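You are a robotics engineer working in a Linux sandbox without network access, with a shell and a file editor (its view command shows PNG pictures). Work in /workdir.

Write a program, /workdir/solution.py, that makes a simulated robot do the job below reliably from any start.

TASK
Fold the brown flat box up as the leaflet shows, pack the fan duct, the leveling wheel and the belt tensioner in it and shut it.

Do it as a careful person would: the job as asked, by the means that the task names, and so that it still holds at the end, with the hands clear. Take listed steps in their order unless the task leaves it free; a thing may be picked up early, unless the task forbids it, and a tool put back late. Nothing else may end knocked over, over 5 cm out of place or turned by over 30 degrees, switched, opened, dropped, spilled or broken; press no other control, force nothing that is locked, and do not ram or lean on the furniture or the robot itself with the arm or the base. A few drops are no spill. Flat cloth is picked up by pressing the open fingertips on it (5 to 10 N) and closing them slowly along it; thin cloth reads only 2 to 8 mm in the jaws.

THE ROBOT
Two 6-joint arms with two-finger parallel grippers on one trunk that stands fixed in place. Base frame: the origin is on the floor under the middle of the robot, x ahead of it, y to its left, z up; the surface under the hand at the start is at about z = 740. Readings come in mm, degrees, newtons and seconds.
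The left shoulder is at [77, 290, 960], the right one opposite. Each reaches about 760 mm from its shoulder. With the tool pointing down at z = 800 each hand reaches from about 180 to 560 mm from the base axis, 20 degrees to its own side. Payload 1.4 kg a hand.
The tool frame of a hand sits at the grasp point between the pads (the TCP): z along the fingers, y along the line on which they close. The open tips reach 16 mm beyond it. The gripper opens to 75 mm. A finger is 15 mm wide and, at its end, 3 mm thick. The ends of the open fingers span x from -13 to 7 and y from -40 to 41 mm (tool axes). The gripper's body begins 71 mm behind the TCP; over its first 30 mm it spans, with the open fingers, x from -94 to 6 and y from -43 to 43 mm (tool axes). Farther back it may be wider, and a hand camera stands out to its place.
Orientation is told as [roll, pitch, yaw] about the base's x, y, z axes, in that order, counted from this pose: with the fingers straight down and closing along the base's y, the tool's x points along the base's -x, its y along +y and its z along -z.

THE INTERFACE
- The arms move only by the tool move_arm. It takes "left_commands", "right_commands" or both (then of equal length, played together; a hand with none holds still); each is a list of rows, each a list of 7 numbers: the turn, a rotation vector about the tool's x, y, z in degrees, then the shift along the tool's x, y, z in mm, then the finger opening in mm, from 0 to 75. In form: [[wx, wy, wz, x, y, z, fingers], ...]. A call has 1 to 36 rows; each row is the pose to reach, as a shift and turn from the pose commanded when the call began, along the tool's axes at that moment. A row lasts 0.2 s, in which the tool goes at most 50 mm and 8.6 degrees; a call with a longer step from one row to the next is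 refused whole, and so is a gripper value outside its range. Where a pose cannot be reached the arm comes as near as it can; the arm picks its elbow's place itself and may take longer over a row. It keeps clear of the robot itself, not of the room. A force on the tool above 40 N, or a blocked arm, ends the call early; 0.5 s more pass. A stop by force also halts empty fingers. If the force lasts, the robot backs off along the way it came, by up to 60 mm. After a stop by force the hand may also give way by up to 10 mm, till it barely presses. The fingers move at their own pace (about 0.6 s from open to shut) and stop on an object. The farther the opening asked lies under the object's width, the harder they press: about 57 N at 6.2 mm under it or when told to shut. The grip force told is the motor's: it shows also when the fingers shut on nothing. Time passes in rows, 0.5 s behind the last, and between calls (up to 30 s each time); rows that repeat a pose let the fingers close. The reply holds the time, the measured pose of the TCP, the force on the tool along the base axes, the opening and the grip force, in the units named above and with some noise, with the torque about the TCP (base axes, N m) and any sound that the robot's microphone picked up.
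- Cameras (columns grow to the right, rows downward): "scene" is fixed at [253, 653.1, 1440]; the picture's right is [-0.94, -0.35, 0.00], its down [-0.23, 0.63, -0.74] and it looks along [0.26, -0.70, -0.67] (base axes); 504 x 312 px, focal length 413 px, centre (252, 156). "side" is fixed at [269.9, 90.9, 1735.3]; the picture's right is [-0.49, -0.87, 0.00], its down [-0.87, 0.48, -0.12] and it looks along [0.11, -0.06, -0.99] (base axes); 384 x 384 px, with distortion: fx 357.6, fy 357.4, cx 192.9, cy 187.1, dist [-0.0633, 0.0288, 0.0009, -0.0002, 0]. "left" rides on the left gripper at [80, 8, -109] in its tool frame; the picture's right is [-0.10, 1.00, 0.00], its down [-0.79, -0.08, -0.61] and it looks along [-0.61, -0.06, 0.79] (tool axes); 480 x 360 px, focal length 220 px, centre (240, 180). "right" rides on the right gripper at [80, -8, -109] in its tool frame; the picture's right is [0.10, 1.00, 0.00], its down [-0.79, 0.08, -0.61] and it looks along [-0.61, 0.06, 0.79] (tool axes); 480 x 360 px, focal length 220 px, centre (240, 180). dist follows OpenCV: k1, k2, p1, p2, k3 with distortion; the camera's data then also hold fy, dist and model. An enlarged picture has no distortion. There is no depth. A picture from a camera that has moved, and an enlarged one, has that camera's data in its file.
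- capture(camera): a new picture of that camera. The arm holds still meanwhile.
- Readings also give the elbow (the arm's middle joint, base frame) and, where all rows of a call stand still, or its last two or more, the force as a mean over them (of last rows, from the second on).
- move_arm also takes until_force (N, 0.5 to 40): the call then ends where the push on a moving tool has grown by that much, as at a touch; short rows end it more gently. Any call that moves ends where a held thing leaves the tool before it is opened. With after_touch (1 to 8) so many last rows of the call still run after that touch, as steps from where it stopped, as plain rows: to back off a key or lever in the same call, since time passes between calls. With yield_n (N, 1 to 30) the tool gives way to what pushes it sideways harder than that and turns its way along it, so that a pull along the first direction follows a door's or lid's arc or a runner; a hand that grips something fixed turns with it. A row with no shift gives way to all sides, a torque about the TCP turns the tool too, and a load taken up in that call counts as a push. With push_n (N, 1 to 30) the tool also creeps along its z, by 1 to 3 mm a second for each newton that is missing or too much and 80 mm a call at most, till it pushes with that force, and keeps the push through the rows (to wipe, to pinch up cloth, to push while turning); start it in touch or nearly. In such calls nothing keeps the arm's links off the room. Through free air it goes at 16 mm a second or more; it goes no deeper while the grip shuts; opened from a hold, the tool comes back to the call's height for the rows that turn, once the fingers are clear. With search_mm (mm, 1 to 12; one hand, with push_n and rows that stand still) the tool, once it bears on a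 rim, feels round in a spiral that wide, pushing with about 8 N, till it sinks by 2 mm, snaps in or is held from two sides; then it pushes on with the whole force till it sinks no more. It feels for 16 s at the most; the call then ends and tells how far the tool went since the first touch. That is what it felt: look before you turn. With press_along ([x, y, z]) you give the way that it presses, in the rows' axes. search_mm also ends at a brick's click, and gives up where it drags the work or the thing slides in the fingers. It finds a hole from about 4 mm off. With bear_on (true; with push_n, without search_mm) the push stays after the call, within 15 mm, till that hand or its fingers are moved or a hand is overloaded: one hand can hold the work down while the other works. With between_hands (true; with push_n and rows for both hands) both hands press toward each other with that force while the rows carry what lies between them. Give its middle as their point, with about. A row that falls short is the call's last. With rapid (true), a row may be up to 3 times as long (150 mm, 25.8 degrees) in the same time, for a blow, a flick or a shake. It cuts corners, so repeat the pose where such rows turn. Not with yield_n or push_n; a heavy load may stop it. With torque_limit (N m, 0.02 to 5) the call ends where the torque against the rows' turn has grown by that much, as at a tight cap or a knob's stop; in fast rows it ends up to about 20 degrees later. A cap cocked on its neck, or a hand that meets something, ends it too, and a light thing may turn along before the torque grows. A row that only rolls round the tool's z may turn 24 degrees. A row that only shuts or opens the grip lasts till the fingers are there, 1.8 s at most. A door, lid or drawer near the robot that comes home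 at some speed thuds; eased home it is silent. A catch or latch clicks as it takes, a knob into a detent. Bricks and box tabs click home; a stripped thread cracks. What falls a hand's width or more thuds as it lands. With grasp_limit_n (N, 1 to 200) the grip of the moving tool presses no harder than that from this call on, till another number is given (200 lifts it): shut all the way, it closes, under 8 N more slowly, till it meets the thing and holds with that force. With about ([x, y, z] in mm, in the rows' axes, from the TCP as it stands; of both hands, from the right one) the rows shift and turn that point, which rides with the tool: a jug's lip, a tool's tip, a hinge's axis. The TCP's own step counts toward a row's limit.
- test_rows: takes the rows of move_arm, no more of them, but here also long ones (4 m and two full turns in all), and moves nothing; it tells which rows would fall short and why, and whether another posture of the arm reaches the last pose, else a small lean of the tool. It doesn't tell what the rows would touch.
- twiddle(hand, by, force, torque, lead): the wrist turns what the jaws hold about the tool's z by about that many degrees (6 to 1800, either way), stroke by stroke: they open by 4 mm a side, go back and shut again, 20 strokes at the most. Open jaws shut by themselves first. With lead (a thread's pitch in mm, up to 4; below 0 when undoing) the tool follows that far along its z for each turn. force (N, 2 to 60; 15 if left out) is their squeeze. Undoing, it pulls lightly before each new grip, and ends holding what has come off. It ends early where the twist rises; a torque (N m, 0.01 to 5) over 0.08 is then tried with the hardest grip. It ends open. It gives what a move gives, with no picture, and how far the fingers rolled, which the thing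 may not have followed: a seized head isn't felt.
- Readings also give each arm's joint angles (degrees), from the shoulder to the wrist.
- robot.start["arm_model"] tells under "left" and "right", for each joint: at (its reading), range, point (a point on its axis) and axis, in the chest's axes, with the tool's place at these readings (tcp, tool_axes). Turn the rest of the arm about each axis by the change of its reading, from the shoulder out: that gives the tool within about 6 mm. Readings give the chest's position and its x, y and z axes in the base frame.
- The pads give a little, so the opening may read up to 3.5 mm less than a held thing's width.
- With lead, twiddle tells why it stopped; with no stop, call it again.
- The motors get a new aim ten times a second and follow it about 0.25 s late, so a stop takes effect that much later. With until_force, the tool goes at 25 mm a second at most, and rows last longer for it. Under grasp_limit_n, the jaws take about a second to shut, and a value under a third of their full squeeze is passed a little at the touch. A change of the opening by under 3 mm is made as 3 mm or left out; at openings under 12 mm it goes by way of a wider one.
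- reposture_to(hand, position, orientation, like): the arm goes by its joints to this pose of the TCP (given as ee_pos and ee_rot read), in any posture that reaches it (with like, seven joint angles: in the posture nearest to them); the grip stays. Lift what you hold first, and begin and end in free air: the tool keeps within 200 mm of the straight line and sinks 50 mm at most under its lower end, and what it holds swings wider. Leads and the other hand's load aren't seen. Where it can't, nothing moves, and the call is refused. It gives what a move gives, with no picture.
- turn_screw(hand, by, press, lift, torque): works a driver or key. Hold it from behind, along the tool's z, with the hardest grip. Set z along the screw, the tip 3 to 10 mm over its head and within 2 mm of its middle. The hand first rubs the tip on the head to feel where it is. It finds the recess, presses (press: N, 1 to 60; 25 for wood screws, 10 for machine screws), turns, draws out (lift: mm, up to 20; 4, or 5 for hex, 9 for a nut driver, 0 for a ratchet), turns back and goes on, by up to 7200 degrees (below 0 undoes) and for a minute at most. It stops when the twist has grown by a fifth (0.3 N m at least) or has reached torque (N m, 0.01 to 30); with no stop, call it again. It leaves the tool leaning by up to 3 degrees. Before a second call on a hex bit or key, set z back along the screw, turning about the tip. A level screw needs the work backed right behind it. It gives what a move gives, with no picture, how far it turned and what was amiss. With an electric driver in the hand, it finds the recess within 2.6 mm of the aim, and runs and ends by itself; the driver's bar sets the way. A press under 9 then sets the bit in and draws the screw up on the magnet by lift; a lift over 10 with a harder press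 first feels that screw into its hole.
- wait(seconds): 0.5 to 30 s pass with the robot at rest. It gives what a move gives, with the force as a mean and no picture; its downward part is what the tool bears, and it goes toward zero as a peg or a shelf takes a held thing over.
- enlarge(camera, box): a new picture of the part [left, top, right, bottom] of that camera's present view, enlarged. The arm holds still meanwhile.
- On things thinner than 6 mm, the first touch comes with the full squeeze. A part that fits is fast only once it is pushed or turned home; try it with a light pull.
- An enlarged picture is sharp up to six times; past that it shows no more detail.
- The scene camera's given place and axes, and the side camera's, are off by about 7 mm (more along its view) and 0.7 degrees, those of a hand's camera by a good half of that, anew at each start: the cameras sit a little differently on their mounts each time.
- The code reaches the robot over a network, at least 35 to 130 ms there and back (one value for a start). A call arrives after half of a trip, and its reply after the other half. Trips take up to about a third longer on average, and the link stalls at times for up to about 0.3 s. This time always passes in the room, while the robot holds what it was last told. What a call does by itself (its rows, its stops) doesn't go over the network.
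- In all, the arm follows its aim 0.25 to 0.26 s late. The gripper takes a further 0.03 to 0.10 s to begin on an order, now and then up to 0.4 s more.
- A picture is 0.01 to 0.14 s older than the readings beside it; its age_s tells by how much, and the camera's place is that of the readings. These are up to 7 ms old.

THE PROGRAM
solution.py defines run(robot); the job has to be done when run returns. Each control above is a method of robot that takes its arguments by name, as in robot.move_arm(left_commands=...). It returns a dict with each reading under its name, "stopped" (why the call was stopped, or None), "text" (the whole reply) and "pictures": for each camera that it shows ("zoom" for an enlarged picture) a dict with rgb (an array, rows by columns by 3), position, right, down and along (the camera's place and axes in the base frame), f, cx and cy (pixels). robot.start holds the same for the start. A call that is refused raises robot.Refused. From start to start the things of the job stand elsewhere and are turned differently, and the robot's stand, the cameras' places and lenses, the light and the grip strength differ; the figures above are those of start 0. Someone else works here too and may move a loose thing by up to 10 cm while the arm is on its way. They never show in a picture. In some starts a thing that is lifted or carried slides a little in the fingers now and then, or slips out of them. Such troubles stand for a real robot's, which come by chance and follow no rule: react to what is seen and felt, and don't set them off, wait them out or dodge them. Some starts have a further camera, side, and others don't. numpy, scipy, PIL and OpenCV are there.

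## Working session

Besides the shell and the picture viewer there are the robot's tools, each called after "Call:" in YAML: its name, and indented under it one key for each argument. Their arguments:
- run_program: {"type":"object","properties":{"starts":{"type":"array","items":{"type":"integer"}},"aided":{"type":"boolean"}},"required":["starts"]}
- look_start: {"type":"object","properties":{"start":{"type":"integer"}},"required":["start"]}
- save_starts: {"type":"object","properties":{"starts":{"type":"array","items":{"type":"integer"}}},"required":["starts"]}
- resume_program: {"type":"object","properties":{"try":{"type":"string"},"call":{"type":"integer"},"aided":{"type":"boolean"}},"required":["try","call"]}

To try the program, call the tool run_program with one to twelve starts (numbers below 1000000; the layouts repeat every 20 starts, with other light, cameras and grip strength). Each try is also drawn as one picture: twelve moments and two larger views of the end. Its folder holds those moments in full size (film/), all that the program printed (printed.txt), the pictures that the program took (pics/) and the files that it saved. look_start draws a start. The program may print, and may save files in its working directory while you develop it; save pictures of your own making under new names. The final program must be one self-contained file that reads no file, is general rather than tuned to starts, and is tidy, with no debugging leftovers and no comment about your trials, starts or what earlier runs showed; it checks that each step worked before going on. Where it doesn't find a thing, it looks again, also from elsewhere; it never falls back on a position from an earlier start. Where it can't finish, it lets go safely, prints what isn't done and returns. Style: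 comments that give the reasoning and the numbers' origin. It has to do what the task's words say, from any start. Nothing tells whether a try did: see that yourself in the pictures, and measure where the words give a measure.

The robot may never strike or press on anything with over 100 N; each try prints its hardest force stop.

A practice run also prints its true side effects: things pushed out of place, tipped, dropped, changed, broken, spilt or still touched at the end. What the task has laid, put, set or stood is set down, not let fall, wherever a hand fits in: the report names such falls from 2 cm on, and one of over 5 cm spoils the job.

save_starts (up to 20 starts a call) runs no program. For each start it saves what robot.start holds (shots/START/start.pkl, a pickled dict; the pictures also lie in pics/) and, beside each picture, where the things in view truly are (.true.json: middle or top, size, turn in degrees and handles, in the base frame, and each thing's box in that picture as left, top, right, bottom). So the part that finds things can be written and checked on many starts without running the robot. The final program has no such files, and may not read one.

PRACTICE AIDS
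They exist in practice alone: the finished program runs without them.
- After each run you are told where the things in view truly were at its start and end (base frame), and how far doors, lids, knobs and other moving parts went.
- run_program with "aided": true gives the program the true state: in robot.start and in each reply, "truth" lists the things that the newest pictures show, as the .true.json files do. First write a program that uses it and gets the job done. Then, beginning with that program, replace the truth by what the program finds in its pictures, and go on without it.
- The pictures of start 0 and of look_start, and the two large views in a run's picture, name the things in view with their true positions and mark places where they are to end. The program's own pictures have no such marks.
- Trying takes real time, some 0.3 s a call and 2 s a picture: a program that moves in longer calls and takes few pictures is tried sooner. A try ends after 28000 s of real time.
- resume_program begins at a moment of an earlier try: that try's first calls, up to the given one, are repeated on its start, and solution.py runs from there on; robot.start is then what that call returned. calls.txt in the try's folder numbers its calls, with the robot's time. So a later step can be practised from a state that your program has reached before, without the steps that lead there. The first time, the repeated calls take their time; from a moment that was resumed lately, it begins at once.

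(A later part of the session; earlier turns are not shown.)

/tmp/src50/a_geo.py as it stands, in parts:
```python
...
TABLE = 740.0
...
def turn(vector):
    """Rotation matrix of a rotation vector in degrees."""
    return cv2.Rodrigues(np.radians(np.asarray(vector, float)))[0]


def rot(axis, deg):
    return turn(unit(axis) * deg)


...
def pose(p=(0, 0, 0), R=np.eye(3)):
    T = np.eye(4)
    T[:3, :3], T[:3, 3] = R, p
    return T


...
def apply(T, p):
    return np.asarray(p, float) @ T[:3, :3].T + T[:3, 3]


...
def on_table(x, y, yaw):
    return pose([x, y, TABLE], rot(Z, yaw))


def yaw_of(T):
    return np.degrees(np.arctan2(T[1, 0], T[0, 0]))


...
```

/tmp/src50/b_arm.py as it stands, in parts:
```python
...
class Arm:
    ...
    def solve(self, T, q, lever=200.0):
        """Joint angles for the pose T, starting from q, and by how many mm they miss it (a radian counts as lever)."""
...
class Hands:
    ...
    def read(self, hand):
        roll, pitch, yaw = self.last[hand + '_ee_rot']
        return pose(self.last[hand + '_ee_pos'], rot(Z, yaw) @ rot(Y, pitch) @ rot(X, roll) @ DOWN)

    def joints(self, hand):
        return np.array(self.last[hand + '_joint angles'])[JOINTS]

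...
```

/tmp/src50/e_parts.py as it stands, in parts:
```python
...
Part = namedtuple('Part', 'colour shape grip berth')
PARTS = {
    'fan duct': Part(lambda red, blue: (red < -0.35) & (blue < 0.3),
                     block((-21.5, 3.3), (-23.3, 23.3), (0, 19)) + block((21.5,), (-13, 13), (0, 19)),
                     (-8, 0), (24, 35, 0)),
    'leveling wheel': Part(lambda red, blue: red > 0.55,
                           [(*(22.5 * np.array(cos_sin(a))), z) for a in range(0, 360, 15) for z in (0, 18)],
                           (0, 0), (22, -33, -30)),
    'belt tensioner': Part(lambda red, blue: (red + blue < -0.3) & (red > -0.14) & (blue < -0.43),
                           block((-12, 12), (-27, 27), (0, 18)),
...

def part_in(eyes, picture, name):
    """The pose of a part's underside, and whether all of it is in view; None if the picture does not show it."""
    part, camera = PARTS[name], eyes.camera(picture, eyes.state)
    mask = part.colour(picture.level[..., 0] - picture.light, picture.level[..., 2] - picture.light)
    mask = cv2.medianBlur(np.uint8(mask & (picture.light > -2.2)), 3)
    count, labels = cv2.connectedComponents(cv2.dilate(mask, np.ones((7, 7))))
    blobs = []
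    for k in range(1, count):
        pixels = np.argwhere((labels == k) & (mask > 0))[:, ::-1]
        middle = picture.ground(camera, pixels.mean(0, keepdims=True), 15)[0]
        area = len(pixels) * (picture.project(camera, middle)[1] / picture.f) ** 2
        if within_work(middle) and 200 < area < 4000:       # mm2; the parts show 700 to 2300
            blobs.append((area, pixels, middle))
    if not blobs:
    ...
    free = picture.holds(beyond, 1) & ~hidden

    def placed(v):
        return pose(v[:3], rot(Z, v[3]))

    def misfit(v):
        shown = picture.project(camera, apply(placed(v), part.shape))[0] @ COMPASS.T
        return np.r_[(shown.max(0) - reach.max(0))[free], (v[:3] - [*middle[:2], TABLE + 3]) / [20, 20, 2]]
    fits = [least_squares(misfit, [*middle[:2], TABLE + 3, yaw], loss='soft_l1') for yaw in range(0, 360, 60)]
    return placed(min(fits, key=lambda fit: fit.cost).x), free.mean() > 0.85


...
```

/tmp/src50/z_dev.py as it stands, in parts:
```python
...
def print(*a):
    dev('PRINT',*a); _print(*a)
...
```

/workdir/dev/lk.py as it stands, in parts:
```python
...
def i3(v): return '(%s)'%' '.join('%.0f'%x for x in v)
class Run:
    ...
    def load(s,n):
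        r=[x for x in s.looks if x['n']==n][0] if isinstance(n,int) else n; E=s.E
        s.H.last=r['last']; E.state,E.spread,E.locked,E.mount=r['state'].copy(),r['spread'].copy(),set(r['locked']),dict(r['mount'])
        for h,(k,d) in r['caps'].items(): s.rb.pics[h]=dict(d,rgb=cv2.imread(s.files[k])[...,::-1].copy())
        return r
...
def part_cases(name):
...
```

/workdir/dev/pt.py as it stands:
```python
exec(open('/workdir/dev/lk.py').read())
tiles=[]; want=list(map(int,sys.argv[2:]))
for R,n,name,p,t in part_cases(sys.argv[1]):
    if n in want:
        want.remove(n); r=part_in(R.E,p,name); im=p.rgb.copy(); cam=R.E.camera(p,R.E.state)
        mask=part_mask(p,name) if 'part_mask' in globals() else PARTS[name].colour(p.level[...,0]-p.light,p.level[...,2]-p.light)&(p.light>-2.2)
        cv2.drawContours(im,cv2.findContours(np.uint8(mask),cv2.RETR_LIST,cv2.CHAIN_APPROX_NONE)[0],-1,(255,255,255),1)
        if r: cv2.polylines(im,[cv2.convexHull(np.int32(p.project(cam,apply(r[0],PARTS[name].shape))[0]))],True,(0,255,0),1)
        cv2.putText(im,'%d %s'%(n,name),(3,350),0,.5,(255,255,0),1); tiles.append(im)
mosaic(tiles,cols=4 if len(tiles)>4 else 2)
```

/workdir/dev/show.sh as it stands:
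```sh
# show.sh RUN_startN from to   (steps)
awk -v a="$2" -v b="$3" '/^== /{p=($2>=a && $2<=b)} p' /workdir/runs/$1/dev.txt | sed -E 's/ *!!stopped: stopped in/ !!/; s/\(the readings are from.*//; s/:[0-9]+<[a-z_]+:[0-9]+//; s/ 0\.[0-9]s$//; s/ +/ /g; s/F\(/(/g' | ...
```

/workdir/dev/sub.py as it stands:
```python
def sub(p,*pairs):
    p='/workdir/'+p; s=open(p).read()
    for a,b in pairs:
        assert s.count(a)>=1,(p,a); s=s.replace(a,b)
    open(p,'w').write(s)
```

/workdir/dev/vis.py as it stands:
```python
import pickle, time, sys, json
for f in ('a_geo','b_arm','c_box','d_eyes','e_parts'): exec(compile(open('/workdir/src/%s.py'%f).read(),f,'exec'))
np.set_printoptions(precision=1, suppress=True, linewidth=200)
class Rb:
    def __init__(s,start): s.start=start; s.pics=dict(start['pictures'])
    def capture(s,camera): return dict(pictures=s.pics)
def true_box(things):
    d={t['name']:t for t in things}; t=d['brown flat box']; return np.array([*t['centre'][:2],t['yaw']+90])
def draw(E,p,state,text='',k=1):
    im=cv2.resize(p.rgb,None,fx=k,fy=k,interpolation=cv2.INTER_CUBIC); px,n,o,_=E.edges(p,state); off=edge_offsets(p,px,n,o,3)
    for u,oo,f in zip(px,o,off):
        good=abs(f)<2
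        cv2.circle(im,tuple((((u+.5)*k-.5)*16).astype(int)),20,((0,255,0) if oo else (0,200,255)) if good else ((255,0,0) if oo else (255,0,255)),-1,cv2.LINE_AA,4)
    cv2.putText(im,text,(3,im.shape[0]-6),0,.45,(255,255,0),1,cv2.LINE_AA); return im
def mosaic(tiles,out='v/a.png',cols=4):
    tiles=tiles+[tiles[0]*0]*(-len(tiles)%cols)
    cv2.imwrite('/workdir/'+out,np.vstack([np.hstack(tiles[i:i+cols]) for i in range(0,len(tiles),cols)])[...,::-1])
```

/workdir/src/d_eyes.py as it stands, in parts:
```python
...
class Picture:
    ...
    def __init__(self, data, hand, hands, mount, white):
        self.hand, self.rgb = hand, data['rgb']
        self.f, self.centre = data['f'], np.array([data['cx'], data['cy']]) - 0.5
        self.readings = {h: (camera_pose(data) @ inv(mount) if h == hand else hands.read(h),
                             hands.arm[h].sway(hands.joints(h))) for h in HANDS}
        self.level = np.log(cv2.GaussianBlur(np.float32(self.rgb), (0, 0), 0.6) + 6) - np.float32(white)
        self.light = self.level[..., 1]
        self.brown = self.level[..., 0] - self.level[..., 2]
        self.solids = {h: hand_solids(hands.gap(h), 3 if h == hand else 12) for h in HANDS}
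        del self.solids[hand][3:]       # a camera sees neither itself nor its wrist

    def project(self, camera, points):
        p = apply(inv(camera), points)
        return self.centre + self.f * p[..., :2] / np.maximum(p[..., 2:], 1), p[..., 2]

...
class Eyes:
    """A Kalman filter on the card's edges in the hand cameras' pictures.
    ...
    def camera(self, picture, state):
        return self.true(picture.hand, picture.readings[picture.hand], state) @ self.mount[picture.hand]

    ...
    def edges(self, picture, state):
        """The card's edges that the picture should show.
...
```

```bash
cd /workdir; sh dev/show.sh 051_start2 14 17 200 | head -120
```

```text
== 14 pack the fan duct (call 203)
204 385 travel L(297 -5 220) g75 (-1 1 -3) 
205 389 travel R(-211 -17 74) g75 (2 -6 -0) 
206 PART r fan duct (462 -72 740 29) true(458 -70 753 29) inbox(-229 -17 -0) whole 1
207 393 travel R(-230 -13 79) g75 (2 -6 0) 
208 PART r fan duct (466 -65 726 33) true(458 -70 753 29) inbox(-224 -22 -14) whole 1
209 394 travel R(-227 -16 63) g75 (-1 3 1) 
210 PART r fan duct (464 -63 728 28) true(458 -70 753 29) inbox(-221 -22 -12) whole 1
211 396 pack:1349 R(-223 -15 11) g75 (-1 1 0) 
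212 399 pack:1350 R(-223 -14 9) g48 (-1 0 1) 
213 400 pack:1351 R(-223 -11 32) g48 (-0 0 -1) | duct(455 -70 777 29 0)
214 404 pack:1356 R(18 36 66) g48 (-6 8 0) | duct(336 146 808 104 1)
215 LOOK r [sc 61 n 58 sh 0.98 su 1] at(375 141 108) err(4 -2 0)
216 407 pack:1358 R(18 34 15) g48 (1 -0 3) | duct(334 142 753 104 1)
217 409 pack:1364 R(14 36 82) g75 (5 -7 -1) 
218 LOOK r [sc 53 n 61 sh 0.78 su 0] at(374 140 108) err(4 -2 0)
218 PART r fan duct (332 150 738 105) true(335 142 752 104) inbox(22 37 -2) whole 1
== 15 pack the leveling wheel (call 218)
219 413 travel R(-211 -104 93) g75 (-0 3 1) 
220 PART r leveling wheel (588 -8 759 -62) true(532 -38 753 23) inbox(-208 -156 19) whole 1
221 415 travel R(-204 -158 98) g75 (0 -1 -1) 
222 PART r leveling wheel None
222 PART r leveling wheel None
223 419 travel R(-274 136 186) g75 (0 2 -2) 
224 PART r leveling wheel None
225 421 travel R(-187 33 193) g75 (-2 7 -2) 
226 PART r leveling wheel (536 -35 742 -53) true(532 -38 753 23) inbox(-217 -99 2) whole 1
227 424 travel R(-215 -94 71) g75 (1 -3 -1) 
228 PART r leveling wheel (559 -22 704 -166) true(532 -38 753 23) inbox(-212 -124 -36) whole 1
229 427 travel R(-210 -129 46) g75 (-1 12 -0) 
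230 PART r leveling wheel (543 -32 724 -19) true(532 -38 753 23) inbox(-217 -106 -16) whole 1
231 428 travel R(-217 -106 54) g75 (1 -9 -2) 
232 PART r leveling wheel None
232 PART r leveling wheel None
233 430 travel R(-275 138 186) g75 (0 -2 0) 
234 PART r leveling wheel (526 -39 743 49) true(532 -38 753 23) inbox(-218 -87 3) whole 0
PRINT pack the leveling wheel: the leveling wheel does not show clearly
235 432 let_go:863 L(296 -7 276) g75 (2 3 -3) 
236 433 let_go:863 R(-274 139 239) g75 (-0 -1 -1) 
237 435 travel R(-274 137 191) g75 (-0 -1 1) 
238 439 travel L(17 37 229) g75 (0 1 -1) 
240 LOOK lr [sc 388 n 379 sh 0.95 su 6] at(375 140 109) err(4 -2 1)
241 442 travel L(298 -7 220) g75 (-1 -5 1) 
242 445 travel R(-218 -87 79) g75 (-1 8 1) 
243 PART r leveling wheel (558 -21 708 -166) true(532 -38 753 23) inbox(-211 -123 -32) whole 1
244 448 travel R(-210 -127 49) g75 (0 5 2) 
245 PART r leveling wheel (542 -33 724 70) true(532 -38 753 23) inbox(-218 -103 -16) whole 1
246 449 travel R(-216 -99 46) g75 (1 -5 -2) 
247 PART r leveling wheel (544 -32 738 0) true(532 -38 753 23) inbox(-218 -106 -2) whole 1
248 451 pack:1349 R(-215 -106 11) g75 (-0 1 0) 
249 454 pack:1350 R(-215 -107 10) g45 (-0 -1 -0) 
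250 455 pack:1351 R(-217 -102 27) g45 (-0 4 -2) | wheel(527 -40 771 23 2)
251 458 pack:1356 R(23 -33 65) g45 (-4 6 1) | wheel(396 161 813 72 0)
252 LOOK r [sc 58 n 77 sh 0.75 su 2] [sc 59 n 77 sh 0.75 su 2] at(374 141 108) err(4 -2 0)
253 461 pack:1358 R(25 -34 17) g45 (-2 1 1) | box(381 145 109 0) duct(329 147 752 106 0) wheel(394 158 752 71 0)
254 464 pack:1364 R(19 -28 82) g75 (-1 1 -1) | box(382 146 109 0)
255 LOOK r FAILED [sc 30 n 73 sh 0.59 su 17] [sc 31 n 73 sh 0.59 su 16] at(374 141 108) err(-3 9 -1)
PRINT pack the leveling wheel: the box is not where it was
256 466 let_go:863 L(297 -8 273) g75 (-0 4 -4) 
257 467 let_go:863 R(3 -24 144) g75 (-4 6 -3) 
258 471 travel R(-274 139 188) g75 (1 -2 -0) 
259 474 travel L(18 39 228) g75 (3 2 -2) 
261 LOOK lr [sc 395 n 379 sh 0.97 su 4] at(382 149 110) err(3 -2 1)
262 477 travel L(292 -4 222) g75 (0 -2 1) 
263 480 travel R(-227 -89 73) g75 (-0 -8 0) 
264 PART r leveling wheel None
264 PART r leveling wheel None
265 483 travel R(-274 154 196) g75 (1 -2 1) 
266 PART r leveling wheel (398 165 744 51) true(395 159 752 71) inbox(9 -20 4) whole 1
267 486 travel R(10 -21 81) g75 (-1 2 1) 
268 PART r leveling wheel (398 163 755 21) true(395 159 752 71) inbox(8 -19 15) whole 1
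269 489 pack:1349 R(9 -21 25) g75 (1 0 1) 
270 491 pack:1350 R(9 -19 21) g44 (-1 1 -1) 
271 492 pack:1351 R(7 -17 42) g44 (1 -2 -2) | wheel(393 157 772 71 1)
272 496 pack:1356 R(21 -36 69) g44 (4 -7 -2) | box(428 179 116 0) duct(370 171 752 115 0) wheel(404 172 797 96 0)
273 LOOK r [sc -94 n 6 sh 0.06 su 0] [sc 154 n 165 sh 0.84 su 6] at(431 191 117) err(10 -8 1)
274 501 pack:1358 R(26 -39 19) g44 (-0 2 2) | wheel(447 218 757 100 15)
275 504 pack:1364 R(24 -32 85) g75 (-1 1 1) | wheel(448 219 752 100 0)
276 LOOK r [sc 68 n 83 sh 0.78 su 2] at(431 191 117) err(10 -8 1)
276 PART r leveling wheel (451 225 750 54) true(448 219 752 100) inbox(21 -34 10) whole 1
== 16 pack the belt tensioner (call 276)
277 508 travel R(-271 250 185) g75 (0 -2 -1) 
279 512 travel L(-19 -83 77) g39 (-1 -2 -0) 
280 LOOK l [sc 136 n 129 sh 0.98 su 3] at(429 188 117) err(7 -5 1)
281 514 take L(-21 -82 22) g2 (0 -1 1) | box(429 180 117 0) duct(372 172 753 117 0) wheel(450 220 752 100 0)
282 516 slide L(-54 -6 23) g2 (-2 -1 2) | box(374 131 108 0) duct(316 132 752 108 0) wheel(401 168 752 91 0)
283 518 release L(-20 -81 82) g30 (-4 -5 -0) 
284 LOOK l [sc 145 n 133 sh 1.00 su 0] at(375 136 108) err(5 -3 0)
285 522 travel L(303 -9 220) g75 (1 -5 2) 
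286 526 travel R(-208 -186 38) g75 (1 -7 -3) !! row 14 (right hand): the arm was blocked; the commanded pose is now the measured one 
PRINT pack the belt tensioner: stopped in row 14 (right hand): the arm was blocked; the commanded pose is now the measured one
287 527 let_go:863 L(302 -8 274) g75 (0 4 -3) 
288 528 let_go:863 R(-201 -176 132) g75 (1 -7 0) 
289 532 travel R(-275 140 193) g75 (1 5 -4) 
290 535 travel L(18 38 227) g75 (2 2 -1) 
292 LOOK lr [sc 394 n 387 sh 0.96 su 5] at(375 136 108) err(4 -2 0)
293 538 travel L(302 -8 220) g75 (-0 -5 1) 
294 542 travel R(-204 -205 102) g75 (1 -8 0) 
295 PART r belt tensioner None
295 PART r belt tensioner None
296 546 travel R(-270 135 197) g75 (0 0 -0) 
297 PART r belt tensioner None
298 548 travel R(-184 33 211) g75 (-4 10 -4) 
299 PART r belt tensioner (619 1 738 13) true(605 -7 753 15) inbox(-205 -188 -2) whole 1
300 551 travel R(-199 -202 111) g75 (3 -9 -0) 
301 PART r belt tensioner None
301 PART r belt tensioner None
302 554 travel R(-272 135 200) g75 (1 5 -2) 
303 PART r belt tensioner None
304 556 travel R(-184 34 211) g75 (-3 6 -3) 
305 PART r belt tensioner (620 1 734 175) true(605 -7 753 15) inbox(-205 -190 -6) whole 1
306 560 travel R(-200 -197 92) g75 (1 0 0) 
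307 PART r belt tensioner None
307 PART r belt tensioner None
308 563 travel R(-267 134 199) g75 (1 -5 -0) 
309 PART r belt tensioner None
310 565 travel R(-183 34 210) g75 (-2 8 -4) 
311 PART r belt tensioner (618 -0 739 -164) true(605 -7 753 15) inbox(-206 -187 -1) whole 1
312 568 travel R(-203 -196 95) g75 (1 -6 1) 
313 PART r belt tensioner None
```

```bash
cd /workdir; python3 - <<'E'
exec(open('dev/sub.py').read())
sub('src/d_eyes.py',("""        self.brown = self.level[..., 0] - self.level[..., 2]
""","""        self.brown = self.level[..., 0] - self.level[..., 2]
        hue, self.saturation, _ = cv2.split(cv2.cvtColor(cv2.GaussianBlur(np.exp(self.level), (0, 0), 0.7), cv2.COLOR_RGB2HSV))
        self.hue = (hue + 60) % 360 - 60
"""))
sub('src/e_parts.py',
("""Part(lambda red, blue: (red < -0.35) & (blue < 0.3),""","""Part((160, 200, 0.14),"""),
("""Part(lambda red, blue: red > 0.55,""","""Part((-25, 14, 0.2),"""),
("""Part(lambda red, blue: (red + blue < -0.3) & (red > -0.14) & (blue < -0.43),""","""Part((39, 62, 0.33),"""),
("""def part_in(""",'''def part_mask(picture, name):
    low, high, least = PARTS[name].colour
    mask = (picture.hue > low) & (picture.hue < high) & (picture.saturation > least) & (picture.light > -2.2)
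    return cv2.medianBlur(np.uint8(mask), 3)


def part_in('''),
("""    mask = part.colour(picture.level[..., 0] - picture.light, picture.level[..., 2] - picture.light)
    mask = cv2.medianBlur(np.uint8(mask & (picture.light > -2.2)), 3)
""","""    mask = part_mask(picture, name)
"""),
("""        return pose(v[:3], rot(Z, v[3]))
""","""        return pose([*v[:2], TABLE + 3.5], rot(Z, v[2]))        # the tray's floor is 4 mm high, the card 3 mm
"""),
("(v[:3] - [*middle[:2], TABLE + 3]) / [20, 20, 2]]","(v[:2] - middle[:2]) / 20]"),
("[*middle[:2], TABLE + 3, yaw]","[*middle[:2], yaw]"))
E
cat > dev/pe.py <<'E'
exec(open('/workdir/dev/lk.py').read())
for run in sys.argv[1:]:
  seen=set()
  for R,n,name,p,t in part_cases(run):
    if (n,name,p.hand) in seen: continue
    seen.add((n,name,p.hand)); r=part_in(R.E,p,name)
    lk=[x for x in R.looks if x['n']<=n][-1]; g=R.E.state[:2]*0
    if lk['box'] is not None: g=lk['after'][:2]-lk['box'][:2,3]
    print(run[4:],n,p.hand[0],name.split()[1],None if not r else (i3(np.r_[r[0][:2,3]-t[:2]-g,((yaw_of(r[0])-t[3]+90)%180-90)*(name[0]!='l')])+'w'*r[1]),end='; ')
  print()
E
python3 dev/pe.py 051_start0 051_start2 | sed 's/start[0-9]* //g'; python3 dev/pt.py 051_start2 208 218 220 222 228 232 268 295
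```

```text
Traceback (most recent call last):
  File "/workdir/dev/pe.py", line 9, in <module>
    print(run[4:],n,p.hand[0],name.split()[1],None if not r else (i3(np.r_[r[0][:2,3]-t[:2]-g,((yaw_of(r[0])-t[3]+90)%180-90)*(name[0]!='l')])+'w'*r[1]),end='; ')
                                                                                                                                               ~~~^~~~~
TypeError: can't multiply sequence by non-int of type 'numpy.bool'
```

View /workdir/v/a.png

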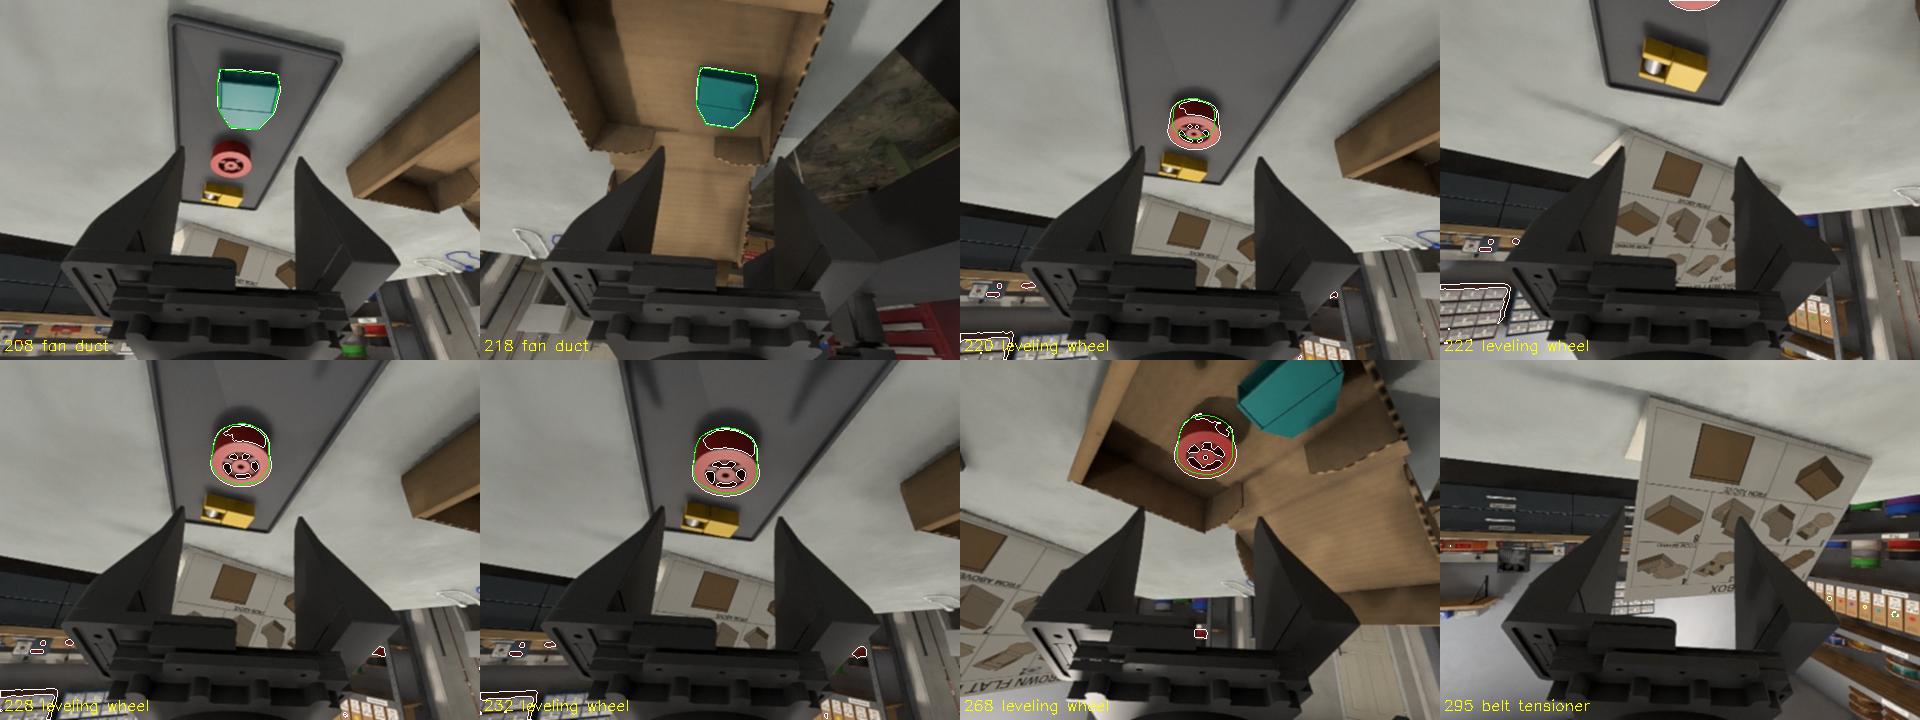

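```bash
cd /workdir; sed -i "s/'w'\*r\[1\]/'w'*int(r[1])/" dev/pe.py; python3 dev/pe.py 051_start0 051_start2 | sed 's/start[0-9]* //g'; python3 - <<'E'
exec(open('/workdir/dev/lk.py').read())
for R,n,name,p,t in part_cases('051_start2'):
    if n in (208,220,228,232,243):
        cam=R.E.camera(p,R.E.state); l=R.H.last
        print(n,cam[:3,3],cam[:3,2]*100,l['right_ee_pos'],l['right_ee_rot'],l['right_joint angles'],p.project(cam,t[:3])[0],p.project(p.readings['right'][0]@R.E.mount['right'],t[:3])[0],R.E.state[Eyes.ERROR['right']])
E
```

```text
6 r duct (-5 -1 -0)w; 6 r wheel (-5 -4 -0)w; 6 r tensioner (-3 -3 -3)w; 207 r duct (-0 -4 0)w; 215 r duct (-2 3 0)w; 217 r wheel (-0 -4 0)w; 225 r wheel (1 2 -0)w; 227 r tensioner (1 -4 -0)w; 235 r tensioner (-2 5 3)w; 
8 r duct (9 -0 1); 208 [ 365.5 -136.3  917.5] [ 67.8  44.6 -58.4] [456.7, -85.2, 835.1] [1.5, -13.2, 31.4] [27.9, 42.6, 0.0, 78.6, 45.8, 87.7, -3.4] [247.7 101.6] [253.2 109.8] [  0.8  -0.6   0.6  -3.9   1.7   2.7 -13.1  -0.6  -1.6  -0.2  -0.1  -1.5  -0.5   0.1  -0.3]
220 [ 430.  -100.3  904. ] [ 77.1  51.  -38.1] [534.3, -41.5, 842.4] [0.1, -25.8, 32.4] [28.3, 51.7, 0.0, 62.5, 40.0, 88.2, -3.7] [240.6  56.4] [251.   73.4] [  0.7  -0.6   0.6  -3.9   1.7   2.7 -13.1  -0.5  -1.6   0.8   0.5  -0.    0.5   0.   -0.2]
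228 [ 425.3 -103.9  888.4] [ 75.8  48.8 -43.2] [526.6, -48.3, 821.5] [0.1, -22.7, 31.6] [28.1, 53.6, 0.0, 63.1, 40.7, 88.5, -3.2] [241.1  92.7] [250.7 106.7] [  0.7  -0.6   0.6  -3.9   1.7   2.7 -13.1  -0.5  -1.6   0.8   0.5  -0.    0.5   0.   -0.2]Traceback (most recent call last):
  File "/workdir/dev/pe.py", line 9, in <module>
    print(run[4:],n,p.hand[0],name.split()[1],None if not r else (i3(np.r_[r[0][:2,3]-t[:2]-g,((yaw_of(r[0])-t[3]+90)%180-90)*(name[0]!='l')])+'w'*int(r[1])),end='; ')
                                                                                      ~^^^^
TypeError: 'NoneType' object is not subscriptable
Traceback (most recent call last):
  File "<stdin>", line 5, in <module>
TypeError: 'NoneType' object is not subscriptable
```

```bash
cd /workdir; python3 - <<'E'
exec(open('/workdir/dev/lk.py').read())
R=Run('051_start2'); log={x['n']:x for x in R.L['log']}
for n in range(217,231):
    x=log[n]; l=x['last']
    if x['call']=='capture':
        d=json.load(open(R.files[n][:-3]+'json')); print(n,R.files[n][-14:],{k:(np.round(v,2) if k in('position','along') else v) for k,v in d.items() if k in('position','along','age_s','time_s')})
    else: print(n,l['time_s'],l['right_ee_pos'],l['right_ee_rot'],l['right_joint angles'],len(x['kw'].get('right_commands',[])))
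print(np.round(log[219]['kw']['right_commands'],0))
E
sed -n 217,230p runs/051_start2/calls.txt
```

```text
217 408.9 [344.1, 125.9, 838.5] [4.2, -14.6, 109.8] [55.6, 67.8, 0.0, 30.4, 76.6, 75.7, -54.1] 7
218 /256_right.png {'position': array([394.8,  33. , 924.7]), 'along': array([-0.4,  0.7, -0.6]), 'age_s': 0.037}
219 412.7 [534.3, -41.5, 842.4] [0.1, -25.8, 32.4] [28.3, 51.7, 0.0, 62.5, 40.0, 88.2, -3.7] 15
220 /258_right.png {'position': array([ 437.4, -112.7,  906.8]), 'along': array([ 0.7,  0.5, -0.4]), 'age_s': 0.016}
221 415.4 [582.6, -18.4, 844.8] [-0.1, -29.2, 31.7] [28.1, 67.0, 0.0, 33.8, 50.0, 88.3, -3.2] 10
222 /261_right.png {'position': array([482.1, -89.4, 902.8]), 'along': array([ 0.8,  0.5, -0.4]), 'age_s': 0.032}
223 418.7 [329.8, -169.3, 945.8] [-0.1, 0.3, 0.3] [22.7, 15.6, 0.0, 94.7, 70.0, 90.0, 22.4] 13
224 /263_right.png {'position': array([ 249.8, -177.4, 1056.3]), 'along': array([ 0.6,  0.1, -0.8]), 'age_s': 0.039}
225 420.8 [400.7, -57.6, 952.0] [0.4, 0.0, -0.1] [32.1, 44.6, 0.0, 49.1, 86.1, 89.7, 32.2] 7
226 /265_right.png {'position': array([ 320.7,  -66.1, 1061.9]), 'along': array([ 0.6,  0.1, -0.8]), 'age_s': 0.014}
227 423.7 [526.6, -48.3, 821.5] [0.1, -22.7, 31.6] [28.1, 53.6, 0.0, 63.1, 40.7, 88.5, -3.2] 9
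228 /267_right.png {'position': array([ 432.7, -116.2,  891.8]), 'along': array([ 0.7,  0.5, -0.5]), 'age_s': 0.027}
229 426.9 [557.3, -33.3, 795.0] [0.3, -24.8, 31.4] [27.9, 63.4, 0.0, 51.0, 40.9, 88.3, -3.2] 12
230 /269_right.png {'position': array([ 460.9, -102.1,  862.3]), 'along': array([ 0.7,  0.5, -0.5]), 'age_s': 0.044}
[[   2.   -1.   -0.  -10.    2.  -38.   75.]
 [   4.   -3.   -1.  -20.    5.  -76.   75.]
 [   6.   -3.    5.   -4.   -9.  -82.   75.]
 [   8.   -3.   11.   12.  -22.  -87.   75.]
 [  10.   -4.   18.   29.  -34.  -92.   75.]
 [  12.   -4.   24.   46.  -46.  -97.   75.]
 [  14.   -4.   30.   64.  -57. -103.   75.]
 [  16.   -4.   36.   81.  -67. -108.   75.]
 [  18.   -5.   42.  100.  -76. -114.   75.]
 [  20.   -5.   49.  119.  -84. -120.   75.]
 [  21.   -6.   55.  138.  -92. -125.   75.]
 [  23.   -7.   61.  157.  -98. -131.   75.]
 [  25.   -7.   65.  179. -104. -102.   75.]
 [  27.   -8.   69.  201. -109.  -73.   75.]
 [  28.   -9.   73.  223. -115.  -45.   75.]]
217 408.9 s move_arm
218 409.0 s capture
219 412.7 s move_arm
220 412.8 s capture
221 415.4 s move_arm
222 415.5 s capture
223 418.7 s move_arm
224 418.8 s capture
225 420.8 s move_arm
226 420.8 s capture
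227 423.7 s move_arm
228 423.8 s capture
229 426.9 s move_arm
230 427.0 s capture
```

```bash
cd /workdir; ls runs/051_start2/pics | sed -n '/^25[0-9]/p;/^26[0-9]/p' | tr '\n' ' '; cat runs/051_start2/pics/258_right.json; python3 - <<'E'
import cv2,numpy as np
cv2.imwrite('/workdir/v/a.png',np.hstack([cv2.imread('/workdir/runs/051_start2/pics/%d_right.png'%k) for k in (258,267,269)]))
E
```

```text
253_right.json 253_right.png 256_right.json 256_right.png 258_right.json 258_right.png 261_right.json 261_right.png 263_right.json 263_right.png 265_right.json 265_right.png 267_right.json 267_right.png 269_right.json 269_right.png {"position": [437.4, -112.7, 906.8], "right": [-0.6072, 0.7935, -0.0415], "down": [0.3307, 0.2998, 0.8949], "along": [0.7225, 0.5296, -0.4445], "f": 219.6, "cx": 240.0, "cy": 180.0, "age_s": 0.016}
```

View /workdir/v/a.png

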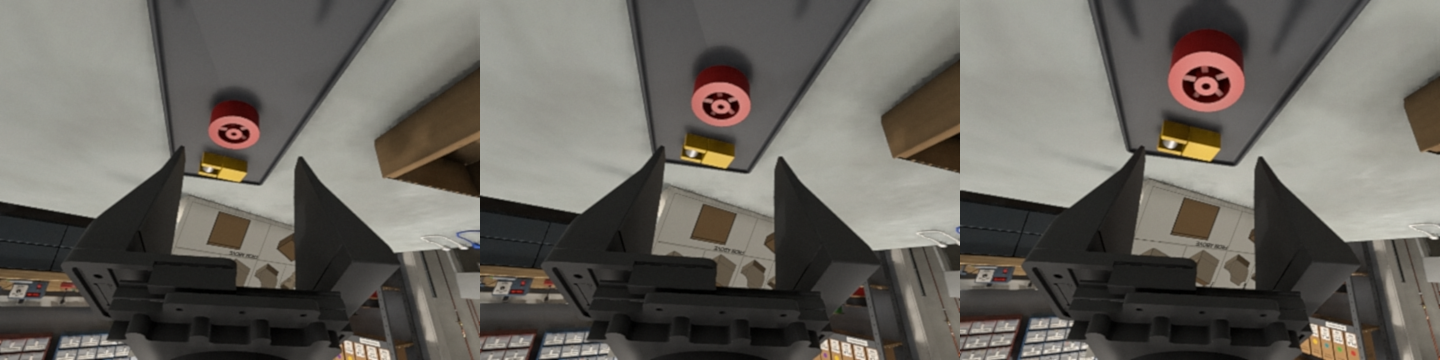

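```bash
cd /workdir; sed -i "s/    if (n,name,p.hand) in seen: continue/    if (n,name,p.hand) in seen or t is None: continue/" dev/pe.py; python3 dev/pe.py 051_start2 | sed 's/start[0-9]* //g'; python3 - <<'E'
import pickle,numpy as np
L=pickle.load(open('/workdir/runs/051_start2/log.pkl','rb'))
for x in L['log']:
    if x['n'] in (219,220,221): print(x['n'],x['last'])
E
grep -n "^2[12][0-9] " runs/051_start2/dev.txt | sed -n 8,16p | cut -c1-200
```

```text
8 r duct (9 -0 1); 11 r wheel (6 -2 0); 15 r tensioner (18 4 -1)w; 206 r duct (2 -4 2)w; 208 r duct (0 -5 2)w; 210 r duct (-1 -3 1)w; 218 r duct (-2 1 2)w; 220 r wheel (68 34 0)w; 226 r wheel (2 -1 -0)w; 228 r wheel (4 -2 -0)w; 230 r wheel (0 -4 -0)w; 234 r wheel (-4 -8 -0); 243 r wheel (4 -0 -0)w; 245 r wheel (-2 -5 -0)w; 247 r wheel (6 -1 -0)w; 266 r wheel (3 4 -0)w; 268 r wheel (8 10 0)w; 276 r wheel (1 0 0)w; 299 r tensioner (7 2 -3)w; 305 r tensioner (7 2 -4)w; 311 r tensioner (9 2 -1)w; 317 r tensioner (8 3 -3)w; 323 r tensioner (8 3 -4)w; 336 r tensioner (8 3 -3)w; 342 r tensioner (8 3 -2)w; 356 r tensioner (9 3 -3)w; 362 r tensioner (9 3 -2)w; 368 r tensioner (9 3 -2)w; 374 r tensioner (8 3 -4)w; 380 r tensioner (9 2 -2)w; 393 r tensioner (8 3 -1)w; 399 r tensioner (11 1 -3)w; 405 r tensioner (8 3 -3)w; 411 r tensioner (9 2 -3)w; 417 r tensioner (8 3 -4)w; 
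219 {'stopped': None, 'time_s': 412.7, 'left_ee_pos': [288.9, 421.4, 973.2], 'left_ee_rot': [0.1, 0.1, 0.1], 'left_force': [-0.5, -0.2, -1.7], 'left_ft_torque': [0.04, -0.02, -0.03], 'left_finger_gap': 74.9, 'left_grip_force': 0.0, 'left_joint angles': [-23.9, 5.8, 0.0, 100.0, 74.2, 90.1, -23.8], 'left_elbow': [102.8, 319.2, 1223.0], 'right_ee_pos': [534.3, -41.5, 842.4], 'right_ee_rot': [0.1, -25.8, 32.4], 'right_force': [-2.7, -1.1, 0.8], 'right_ft_torque': [0.0, -0.02, 0.06], 'right_finger_gap': 74.9, 'right_grip_force': 0.0, 'right_joint angles': [28.3, 51.7, 0.0, 62.5, 40.0, 88.2, -3.7], 'right_elbow': [260.0, -192.0, 1124.0], "right joints allow a turn about the tool's z of": [120.0, -110.0], 'chest position': [0.0, -0.2, 959.9], 'chest axes': [[1.0, 0.0, 0.0], [0.0, 1.0, 0.0], [0.0, 0.0, 1.0]]}
220 {'stopped': None, 'time_s': 412.7, 'left_ee_pos': [288.9, 421.4, 973.2], 'left_ee_rot': [0.1, 0.1, 0.1], 'left_force': [-0.5, -0.2, -1.7], 'left_ft_torque': [0.04, -0.02, -0.03], 'left_finger_gap': 74.9, 'left_grip_force': 0.0, 'left_joint angles': [-23.9, 5.8, 0.0, 100.0, 74.2, 90.1, -23.8], 'left_elbow': [102.8, 319.2, 1223.0], 'right_ee_pos': [534.3, -41.5, 842.4], 'right_ee_rot': [0.1, -25.8, 32.4], 'right_force': [-2.7, -1.1, 0.8], 'right_ft_torque': [0.0, -0.02, 0.06], 'right_finger_gap': 74.9, 'right_grip_force': 0.0, 'right_joint angles': [28.3, 51.7, 0.0, 62.5, 40.0, 88.2, -3.7], 'right_elbow': [260.0, -192.0, 1124.0], "right joints allow a turn about the tool's z of": [120.0, -110.0], 'chest position': [0.0, -0.2, 959.9], 'chest axes': [[1.0, 0.0, 0.0], [0.0, 1.0, 0.0], [0.0, 0.0, 1.0]]}
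221 {'stopped': None, 'time_s': 415.4, 'left_ee_pos': [289.5, 420.5, 973.3], 'left_ee_rot': [0.1, 0.0, 0.0], 'left_force': [2.0, 1.6, 0.5], 'left_ft_torque': [0.0, 0.06, -0.07], 'left_finger_gap': 74.9, 'left_grip_force': 0.1, 'left_joint angles': [-23.7, 5.8, 0.0, 100.0, 74.1, 90.1, -23.7], 'left_elbow': [102.8, 319.2, 1223.0], 'right_ee_pos': [582.6, -18.4, 844.8], 'right_ee_rot': [-0.1, -29.2, 31.7], 'right_force': [1.3, 0.8, -1.0], 'right_ft_torque': [-0.01, -0.02, 0.06], 'right_finger_gap': 74.9, 'right_grip_force': 0.0, 'right_joint angles': [28.1, 67.0, 0.0, 33.8, 50.0, 88.3, -3.2], 'right_elbow': [292.0, -176.0, 1062.8], "right joints allow a turn about the tool's z of": [120.0, -110.0], 'chest position': [0.0, -0.2, 959.9], 'chest axes': [[1.0, 0.0, -0.0001], [0.0, 1.0, 0.0], [0.0001, 0.0, 1.0]]}
208:217 409 pack:1364  R(14 36 82) g75 F(5 -7 -1) 
209:218     LOOK r  [sc 53 n 61 sh 0.78 su 0] at(374 140 108) err(4 -2 0) 0.1s
210:218     PART r fan duct (332 150 738 105) true(335 142 752 104) inbox(22 37 -2) whole 1
212:219 413 travel:851<pack:1335  R(-211 -104 93) g75 F(-0 3 1) 
213:220     PART r leveling wheel (588 -8 759 -62) true(532 -38 753 23) inbox(-208 -156 19) whole 1
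214:221 415 travel:851<pack:1335  R(-204 -158 98) g75 F(0 -1 -1) 
215:222     PART r leveling wheel None
216:222     PART r leveling wheel None
217:223 419 travel:851<pack:1335  R(-274 136 186) g75 F(0 2 -2) 
```

```bash
cd /workdir; python3 - <<'E'
exec(open('/workdir/dev/lk.py').read())
tiles=[]
for R,n,name,p,t in part_cases('051_start2'):
    if n in (220,222,228) and len(tiles)<3 and (not tiles or n!=last):
        last=n; cam=R.E.camera(p,R.E.state); im=p.rgb.copy()
        q=apply(on_table(532,-38,23),[(-130,-65,9),(130,-65,9),(130,65,9),(-130,65,9),(-130,-65,9)])
        pts=np.vstack([np.linspace(a,b,40) for a,b in zip(q,q[1:])]); px,d=p.project(cam,pts)
        for u in px[d>20]: cv2.circle(im,tuple(np.int32(u)),1,(0,255,0),-1)
        for c in ((532,-38,762),(605,-7,762)): cv2.circle(im,tuple(np.int32(p.project(cam,c)[0])),3,(0,255,255),-1)
        px,_,_,_=R.E.edges(p,R.E.state)
        for u in px: cv2.circle(im,tuple(np.int32(u)),1,(255,0,255),-1)
        tiles.append(im)
mosaic(tiles,cols=3)
E
```

```text
(no output)
```

View /workdir/v/a.png

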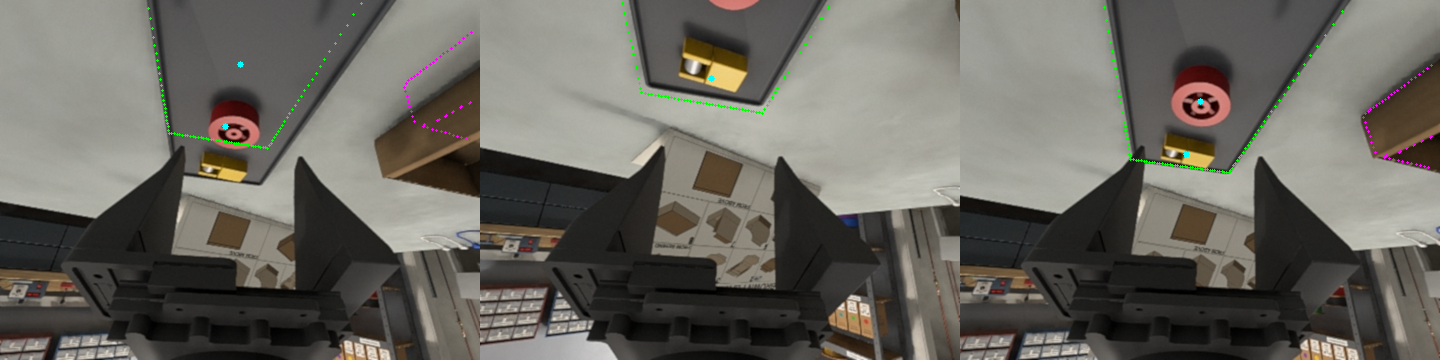

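```bash
cd /workdir; python3 - <<'E'
exec(open('/workdir/dev/lk.py').read())
for R,n,name,p,t in part_cases('051_start2'):
    if n==220: break
cam=R.E.camera(p,R.E.state); B=R.E.box()
P=np.array([(532,-38,762),(605,-7,760),apply(on_table(532,-38,23),(130,65,9)),apply(B,(-68,-83,46)),apply(B,(-68,-83,0))]); print(p.project(cam,P)[0])
U=np.array([(234,132),(223,167),(261,184),(376,142),(384,176)])
if p.project(cam,P)[0][3,1]>p.project(cam,P)[0][4,1]: U[[3,4]]=U[[4,3]]
f=least_squares(lambda v:np.r_[(p.project(pose(cam[:3,3]+v[:3],turn(v[3:])@cam[:3,:3]),P)[0]-U).ravel(),v[3:]/3],np.zeros(6)); print(f.x,f.fun)
log={x['n']:x for x in R.L['log']}; arm=R.H.arm['right']
for n0,n in ((217,219),(219,221),(225,227),(283,286)):
    R.H.last=log[n0]['last']; T0=R.H.read('right'); q=R.H.joints('right'); print(n)
    for r in log[n]['kw']['right_commands']:
        T=T0@pose(r[3:6],turn(r[:3])); q,m=arm.solve(T,q); print('  ',i3(T[:3,3]),i3(q),end='')
    print()
E
```

```text
[[240.   64.9]
 [225.2 125.1]
 [267.7 148.2]
 [416.4 125.8]
 [403.4  83.8]]
[-38.2 -20.  -18.   -1.9   1.9  -0.2] [ 0.4 -1.  -0.   1.3  0.8 -0.7  0.2  2.6 -1.3 -2.3 -0.6  0.6 -0.1]
219
   (344 126 878) (56 66 24 82 76 -54)   (345 126 918) (56 62 25 83 76 -54)   (363 116 918) (53 62 24 82 77 -49)   (382 105 918) (51 62 24 81 78 -45)   (400 93 918) (49 62 24 80 79 -41)   (417 80 918) (46 62 24 79 80 -37)   (434 66 918) (44 62 24 78 81 -33)   (450 53 918) (42 62 24 77 82 -29)   (465 38 918) (40 62 24 77 83 -25)   (480 23 918) (37 62 24 76 84 -21)   (494 6 918) (35 62 24 75 85 -16)   (507 -10 918) (33 62 24 74 86 -12)   (515 -22 885) (31 56 44 60 87 -9)   (523 -34 851) (30 55 54 50 88 -7)   (531 -46 817) (28 56 60 42 88 -4)
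221
   (533 -42 876) (28 50 58 46 88 -4)   (532 -43 910) (28 49 51 54 88 -4)   (530 -44 943) (28 51 41 62 88 -4)   (541 -39 944) (28 55 34 65 88 -4)   (550 -35 944) (28 57 30 65 88 -4)   (559 -31 945) (28 57 30 62 88 -4)   (567 -28 945) (28 57 30 60 88 -4)   (575 -25 945) (28 58 30 58 88 -4)   (580 -22 902) (28 63 29 56 88 -4)   (585 -20 858) (28 65 36 49 88 -4)
227
   (401 -58 952) (32 45 49 86 90 32)   (424 -53 930) (31 46 51 79 89 26)   (446 -50 930) (31 49 46 77 89 20)   (468 -48 930) (30 51 42 75 89 15)   (490 -46 930) (29 53 39 73 89 9)   (511 -46 930) (29 54 37 69 88 3)   (518 -46 896) (28 52 49 58 88 1)   (525 -46 862) (28 52 56 49 88 -1)   (532 -46 828) (28 54 61 41 88 -3)
286
   (328 -170 944) (23 15 96 70 90 23)   (360 -156 938) (23 20 90 67 90 21)   (391 -142 931) (24 25 84 65 91 20)   (421 -127 926) (24 30 78 63 92 19)   (451 -113 921) (25 35 71 62 92 18)   (477 -98 921) (25 40 63 62 93 17)   (504 -84 921) (26 46 53 63 94 16)   (528 -70 921) (26 51 44 64 94 15)   (551 -56 921) (27 59 30 67 95 14)   (570 -43 921) (28 60 30 61 96 12)   (590 -30 920) (28 61 30 55 96 11)   (600 -22 883) (28 66 29 51 97 11)   (610 -14 845) (29 71 29 46 97 10)   (620 -6 807) (29 75 28 41 98 9)
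```

```bash
cd /workdir; sh dev/show.sh 051_start0 17 17 200 | head -32; cat dev/p2.py; ls runs/048_start0 runs/048_start0/film
```

```text
== 17 shut the lid (call 235)
236 449 travel R(-58 0 89) g57 (1 -4 -0) 
237 LOOK r [sc 99 n 90 sh 0.93 su 1] at(370 142 108) err(1 2 -1)
238 452 shut:1405 R(-60 2 47) g57 (0 -2 17) 
239 LOOK r [sc 76 n 85 sh 0.94 su 2] at(370 141 108) err(0 2 -1)
240 456 shut:1405 R(-60 2 51) g57 (-1 2 19) | box(371 140 108 0) wheel(397 172 752 64 0) tensioner(377 119 752 111 0)
241 LOOK r [sc 113 n 113 sh 0.98 su 1] at(369 141 108) err(1 1 0)
242 460 shut:1405 R(-63 2 49) g57 (-0 2 16) | duct(332 149 752 109 0)
243 LOOK r [sc 102 n 113 sh 0.94 su 1] at(369 140 108) err(0 2 0)
244 462 travel L(230 -1 136) g0 (-0 -1 2) 
245 LOOK l [sc 200 n 189 sh 0.93 su 1] at(370 140 108) err(1 1 -0)
246 466 shut:1415 L(86 -2 146) g0 (2 1 -0) | box(372 140 108 0) LID 7
247 469 shut:1418 L(6 -1 78) g0 (0 -3 1) | LID 65 BW 91 RBE 90
248 472 shut:1421 R(-61 3 49) g56 (-2 4 16) | LID 61 LF 88
249 474 shut:1423 L(6 1 79) g0 (9 2 12) 
250 476 shut:1423 L(6 2 78) g0 (12 1 17) 
251 480 shut:1424 R(-108 1 84) g57 (0 -0 -2) | box(372 136 107 0) LID 84 LF 43 LBE 90 duct(333 146 752 109 0) wheel(398 168 752 63 0) tensioner(378 115 752 110 0)
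252 482 shut:1427 L(4 -1 51) g0 (2 -0 10) | box(373 136 107 0) LF 34
253 484 shut:1427 L(3 -0 48) g0 (3 -1 15) | box(373 135 107 0) LID 87 LF 13
254 488 shut:1428 L(3 -0 48) g0 (3 -1 14) R(-108 1 84) g57 (0 -2 -1) | LF 10
255 490 shut:1429 L(3 -0 49) g0 (2 -0 8) | LF 7
256 494 shut:1430 L(18 0 86) g0 (0 0 -1) | box(373 134 107 0) LID 64 LF 28 BW 81 wheel(398 166 752 63 0) tensioner(378 113 752 110 0)
257 495 shut:1431 L(18 0 176) g0 (-2 -4 -2) | box(374 131 107 0) LID 55 duct(334 141 752 109 0) wheel(399 163 752 63 0) tensioner(379 110 752 110 0)
258 501 shut:1432 R(-108 0 84) g57 (0 -1 0) 
260 LOOK lr [sc 212 n 200 sh 0.97 su 4] at(371 135 107) err(5 2 -0) BW 62/81 LID 49/55 LF 63/28
PRINT shut the lid: not yet
261 504 travel L(290 -5 220) g75 (1 -2 -0) | LID 52
262 505 travel R(-61 -2 89) g57 (2 -6 -1) 
263 LOOK r [sc 71 n 94 sh 0.75 su 1] at(371 134 107) err(4 2 -0) LF 63/28
264 509 shut:1405 R(-61 2 46) g57 (-1 0 17) | RBE 87 LBE 86
265 LOOK r [sc 72 n 82 sh 0.93 su 2] at(371 133 107) err(3 3 0)
266 511 travel L(70 -1 195) g0 (-1 1 -0) 
import pickle, sys, glob
for f in sorted(glob.glob('/workdir/src/[a-c]_*.py')): exec(open(f).read())
src=open('/workdir/dev/plan.py').read(); exec(src[src.index('np.set_print'):].replace('def apart(','def gap_between('))
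res=[]
for box in (on_table(370,135,108),):
    RC={}
    for lam in (36,18,0,10):
        R=leaning(-X,lam,180); T=box@tip_at(np.array([-63.5,0,46])+5*R[:,0],R); q=ik('right',T)[0]; RC[lam]=cloud('right',T,q,55)
    for r in (100,):
      for y in (30,50,-50):
        for d in (0,30,55) if y>0 else (0,-30,-55):
          for lean in (35,45,57):
            for yaw in (-130,-110,-90,-70,-45):
                R=leaning([*cos_sin(d),0],lean,yaw); cl=[];ok=True;mm=99;sl=99
                for lid,lams in ((62,(36,18,0)),(78,(0,10)),(92,()),(30,(36,))):
                    ang={'back wall':90,'lid':lid}; T=box@tip_at(apply(panel_frame('lid',ang),[r,0,-2])+y*Y,R); q,e,m,_=ik('left',T)
                    if e>1: ok=False;break
                    mm=min(mm,m); c=cloud('left',T,q,0); cl+=[gap_between(c,RC[l]) for l in lams]; sl=min(sl,slab(c[0]))
                    if hits(T@pose([0,0,-6]),0,box,ang,m=0): ok=False;break
                if ok: res.append((min(cl),r,y,d,lean,yaw,mm,sl))
res.sort(reverse=True)
for x in res[:22]: print(np.array(x))
runs/048_start0:
calls.txt
ck_end.pkl
ck_shut.pkl
film
film.png
log.pkl
pics
printed.txt
solution.py

runs/048_start0/film:
00_339s.png
01_339s.png
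02_358s.png
03_358s.png
04_358s.png
05_378s.png
06_378s.png
07_400s.png
08_400s.png
09_400s.png
10_416s.png
11_416s.png
```

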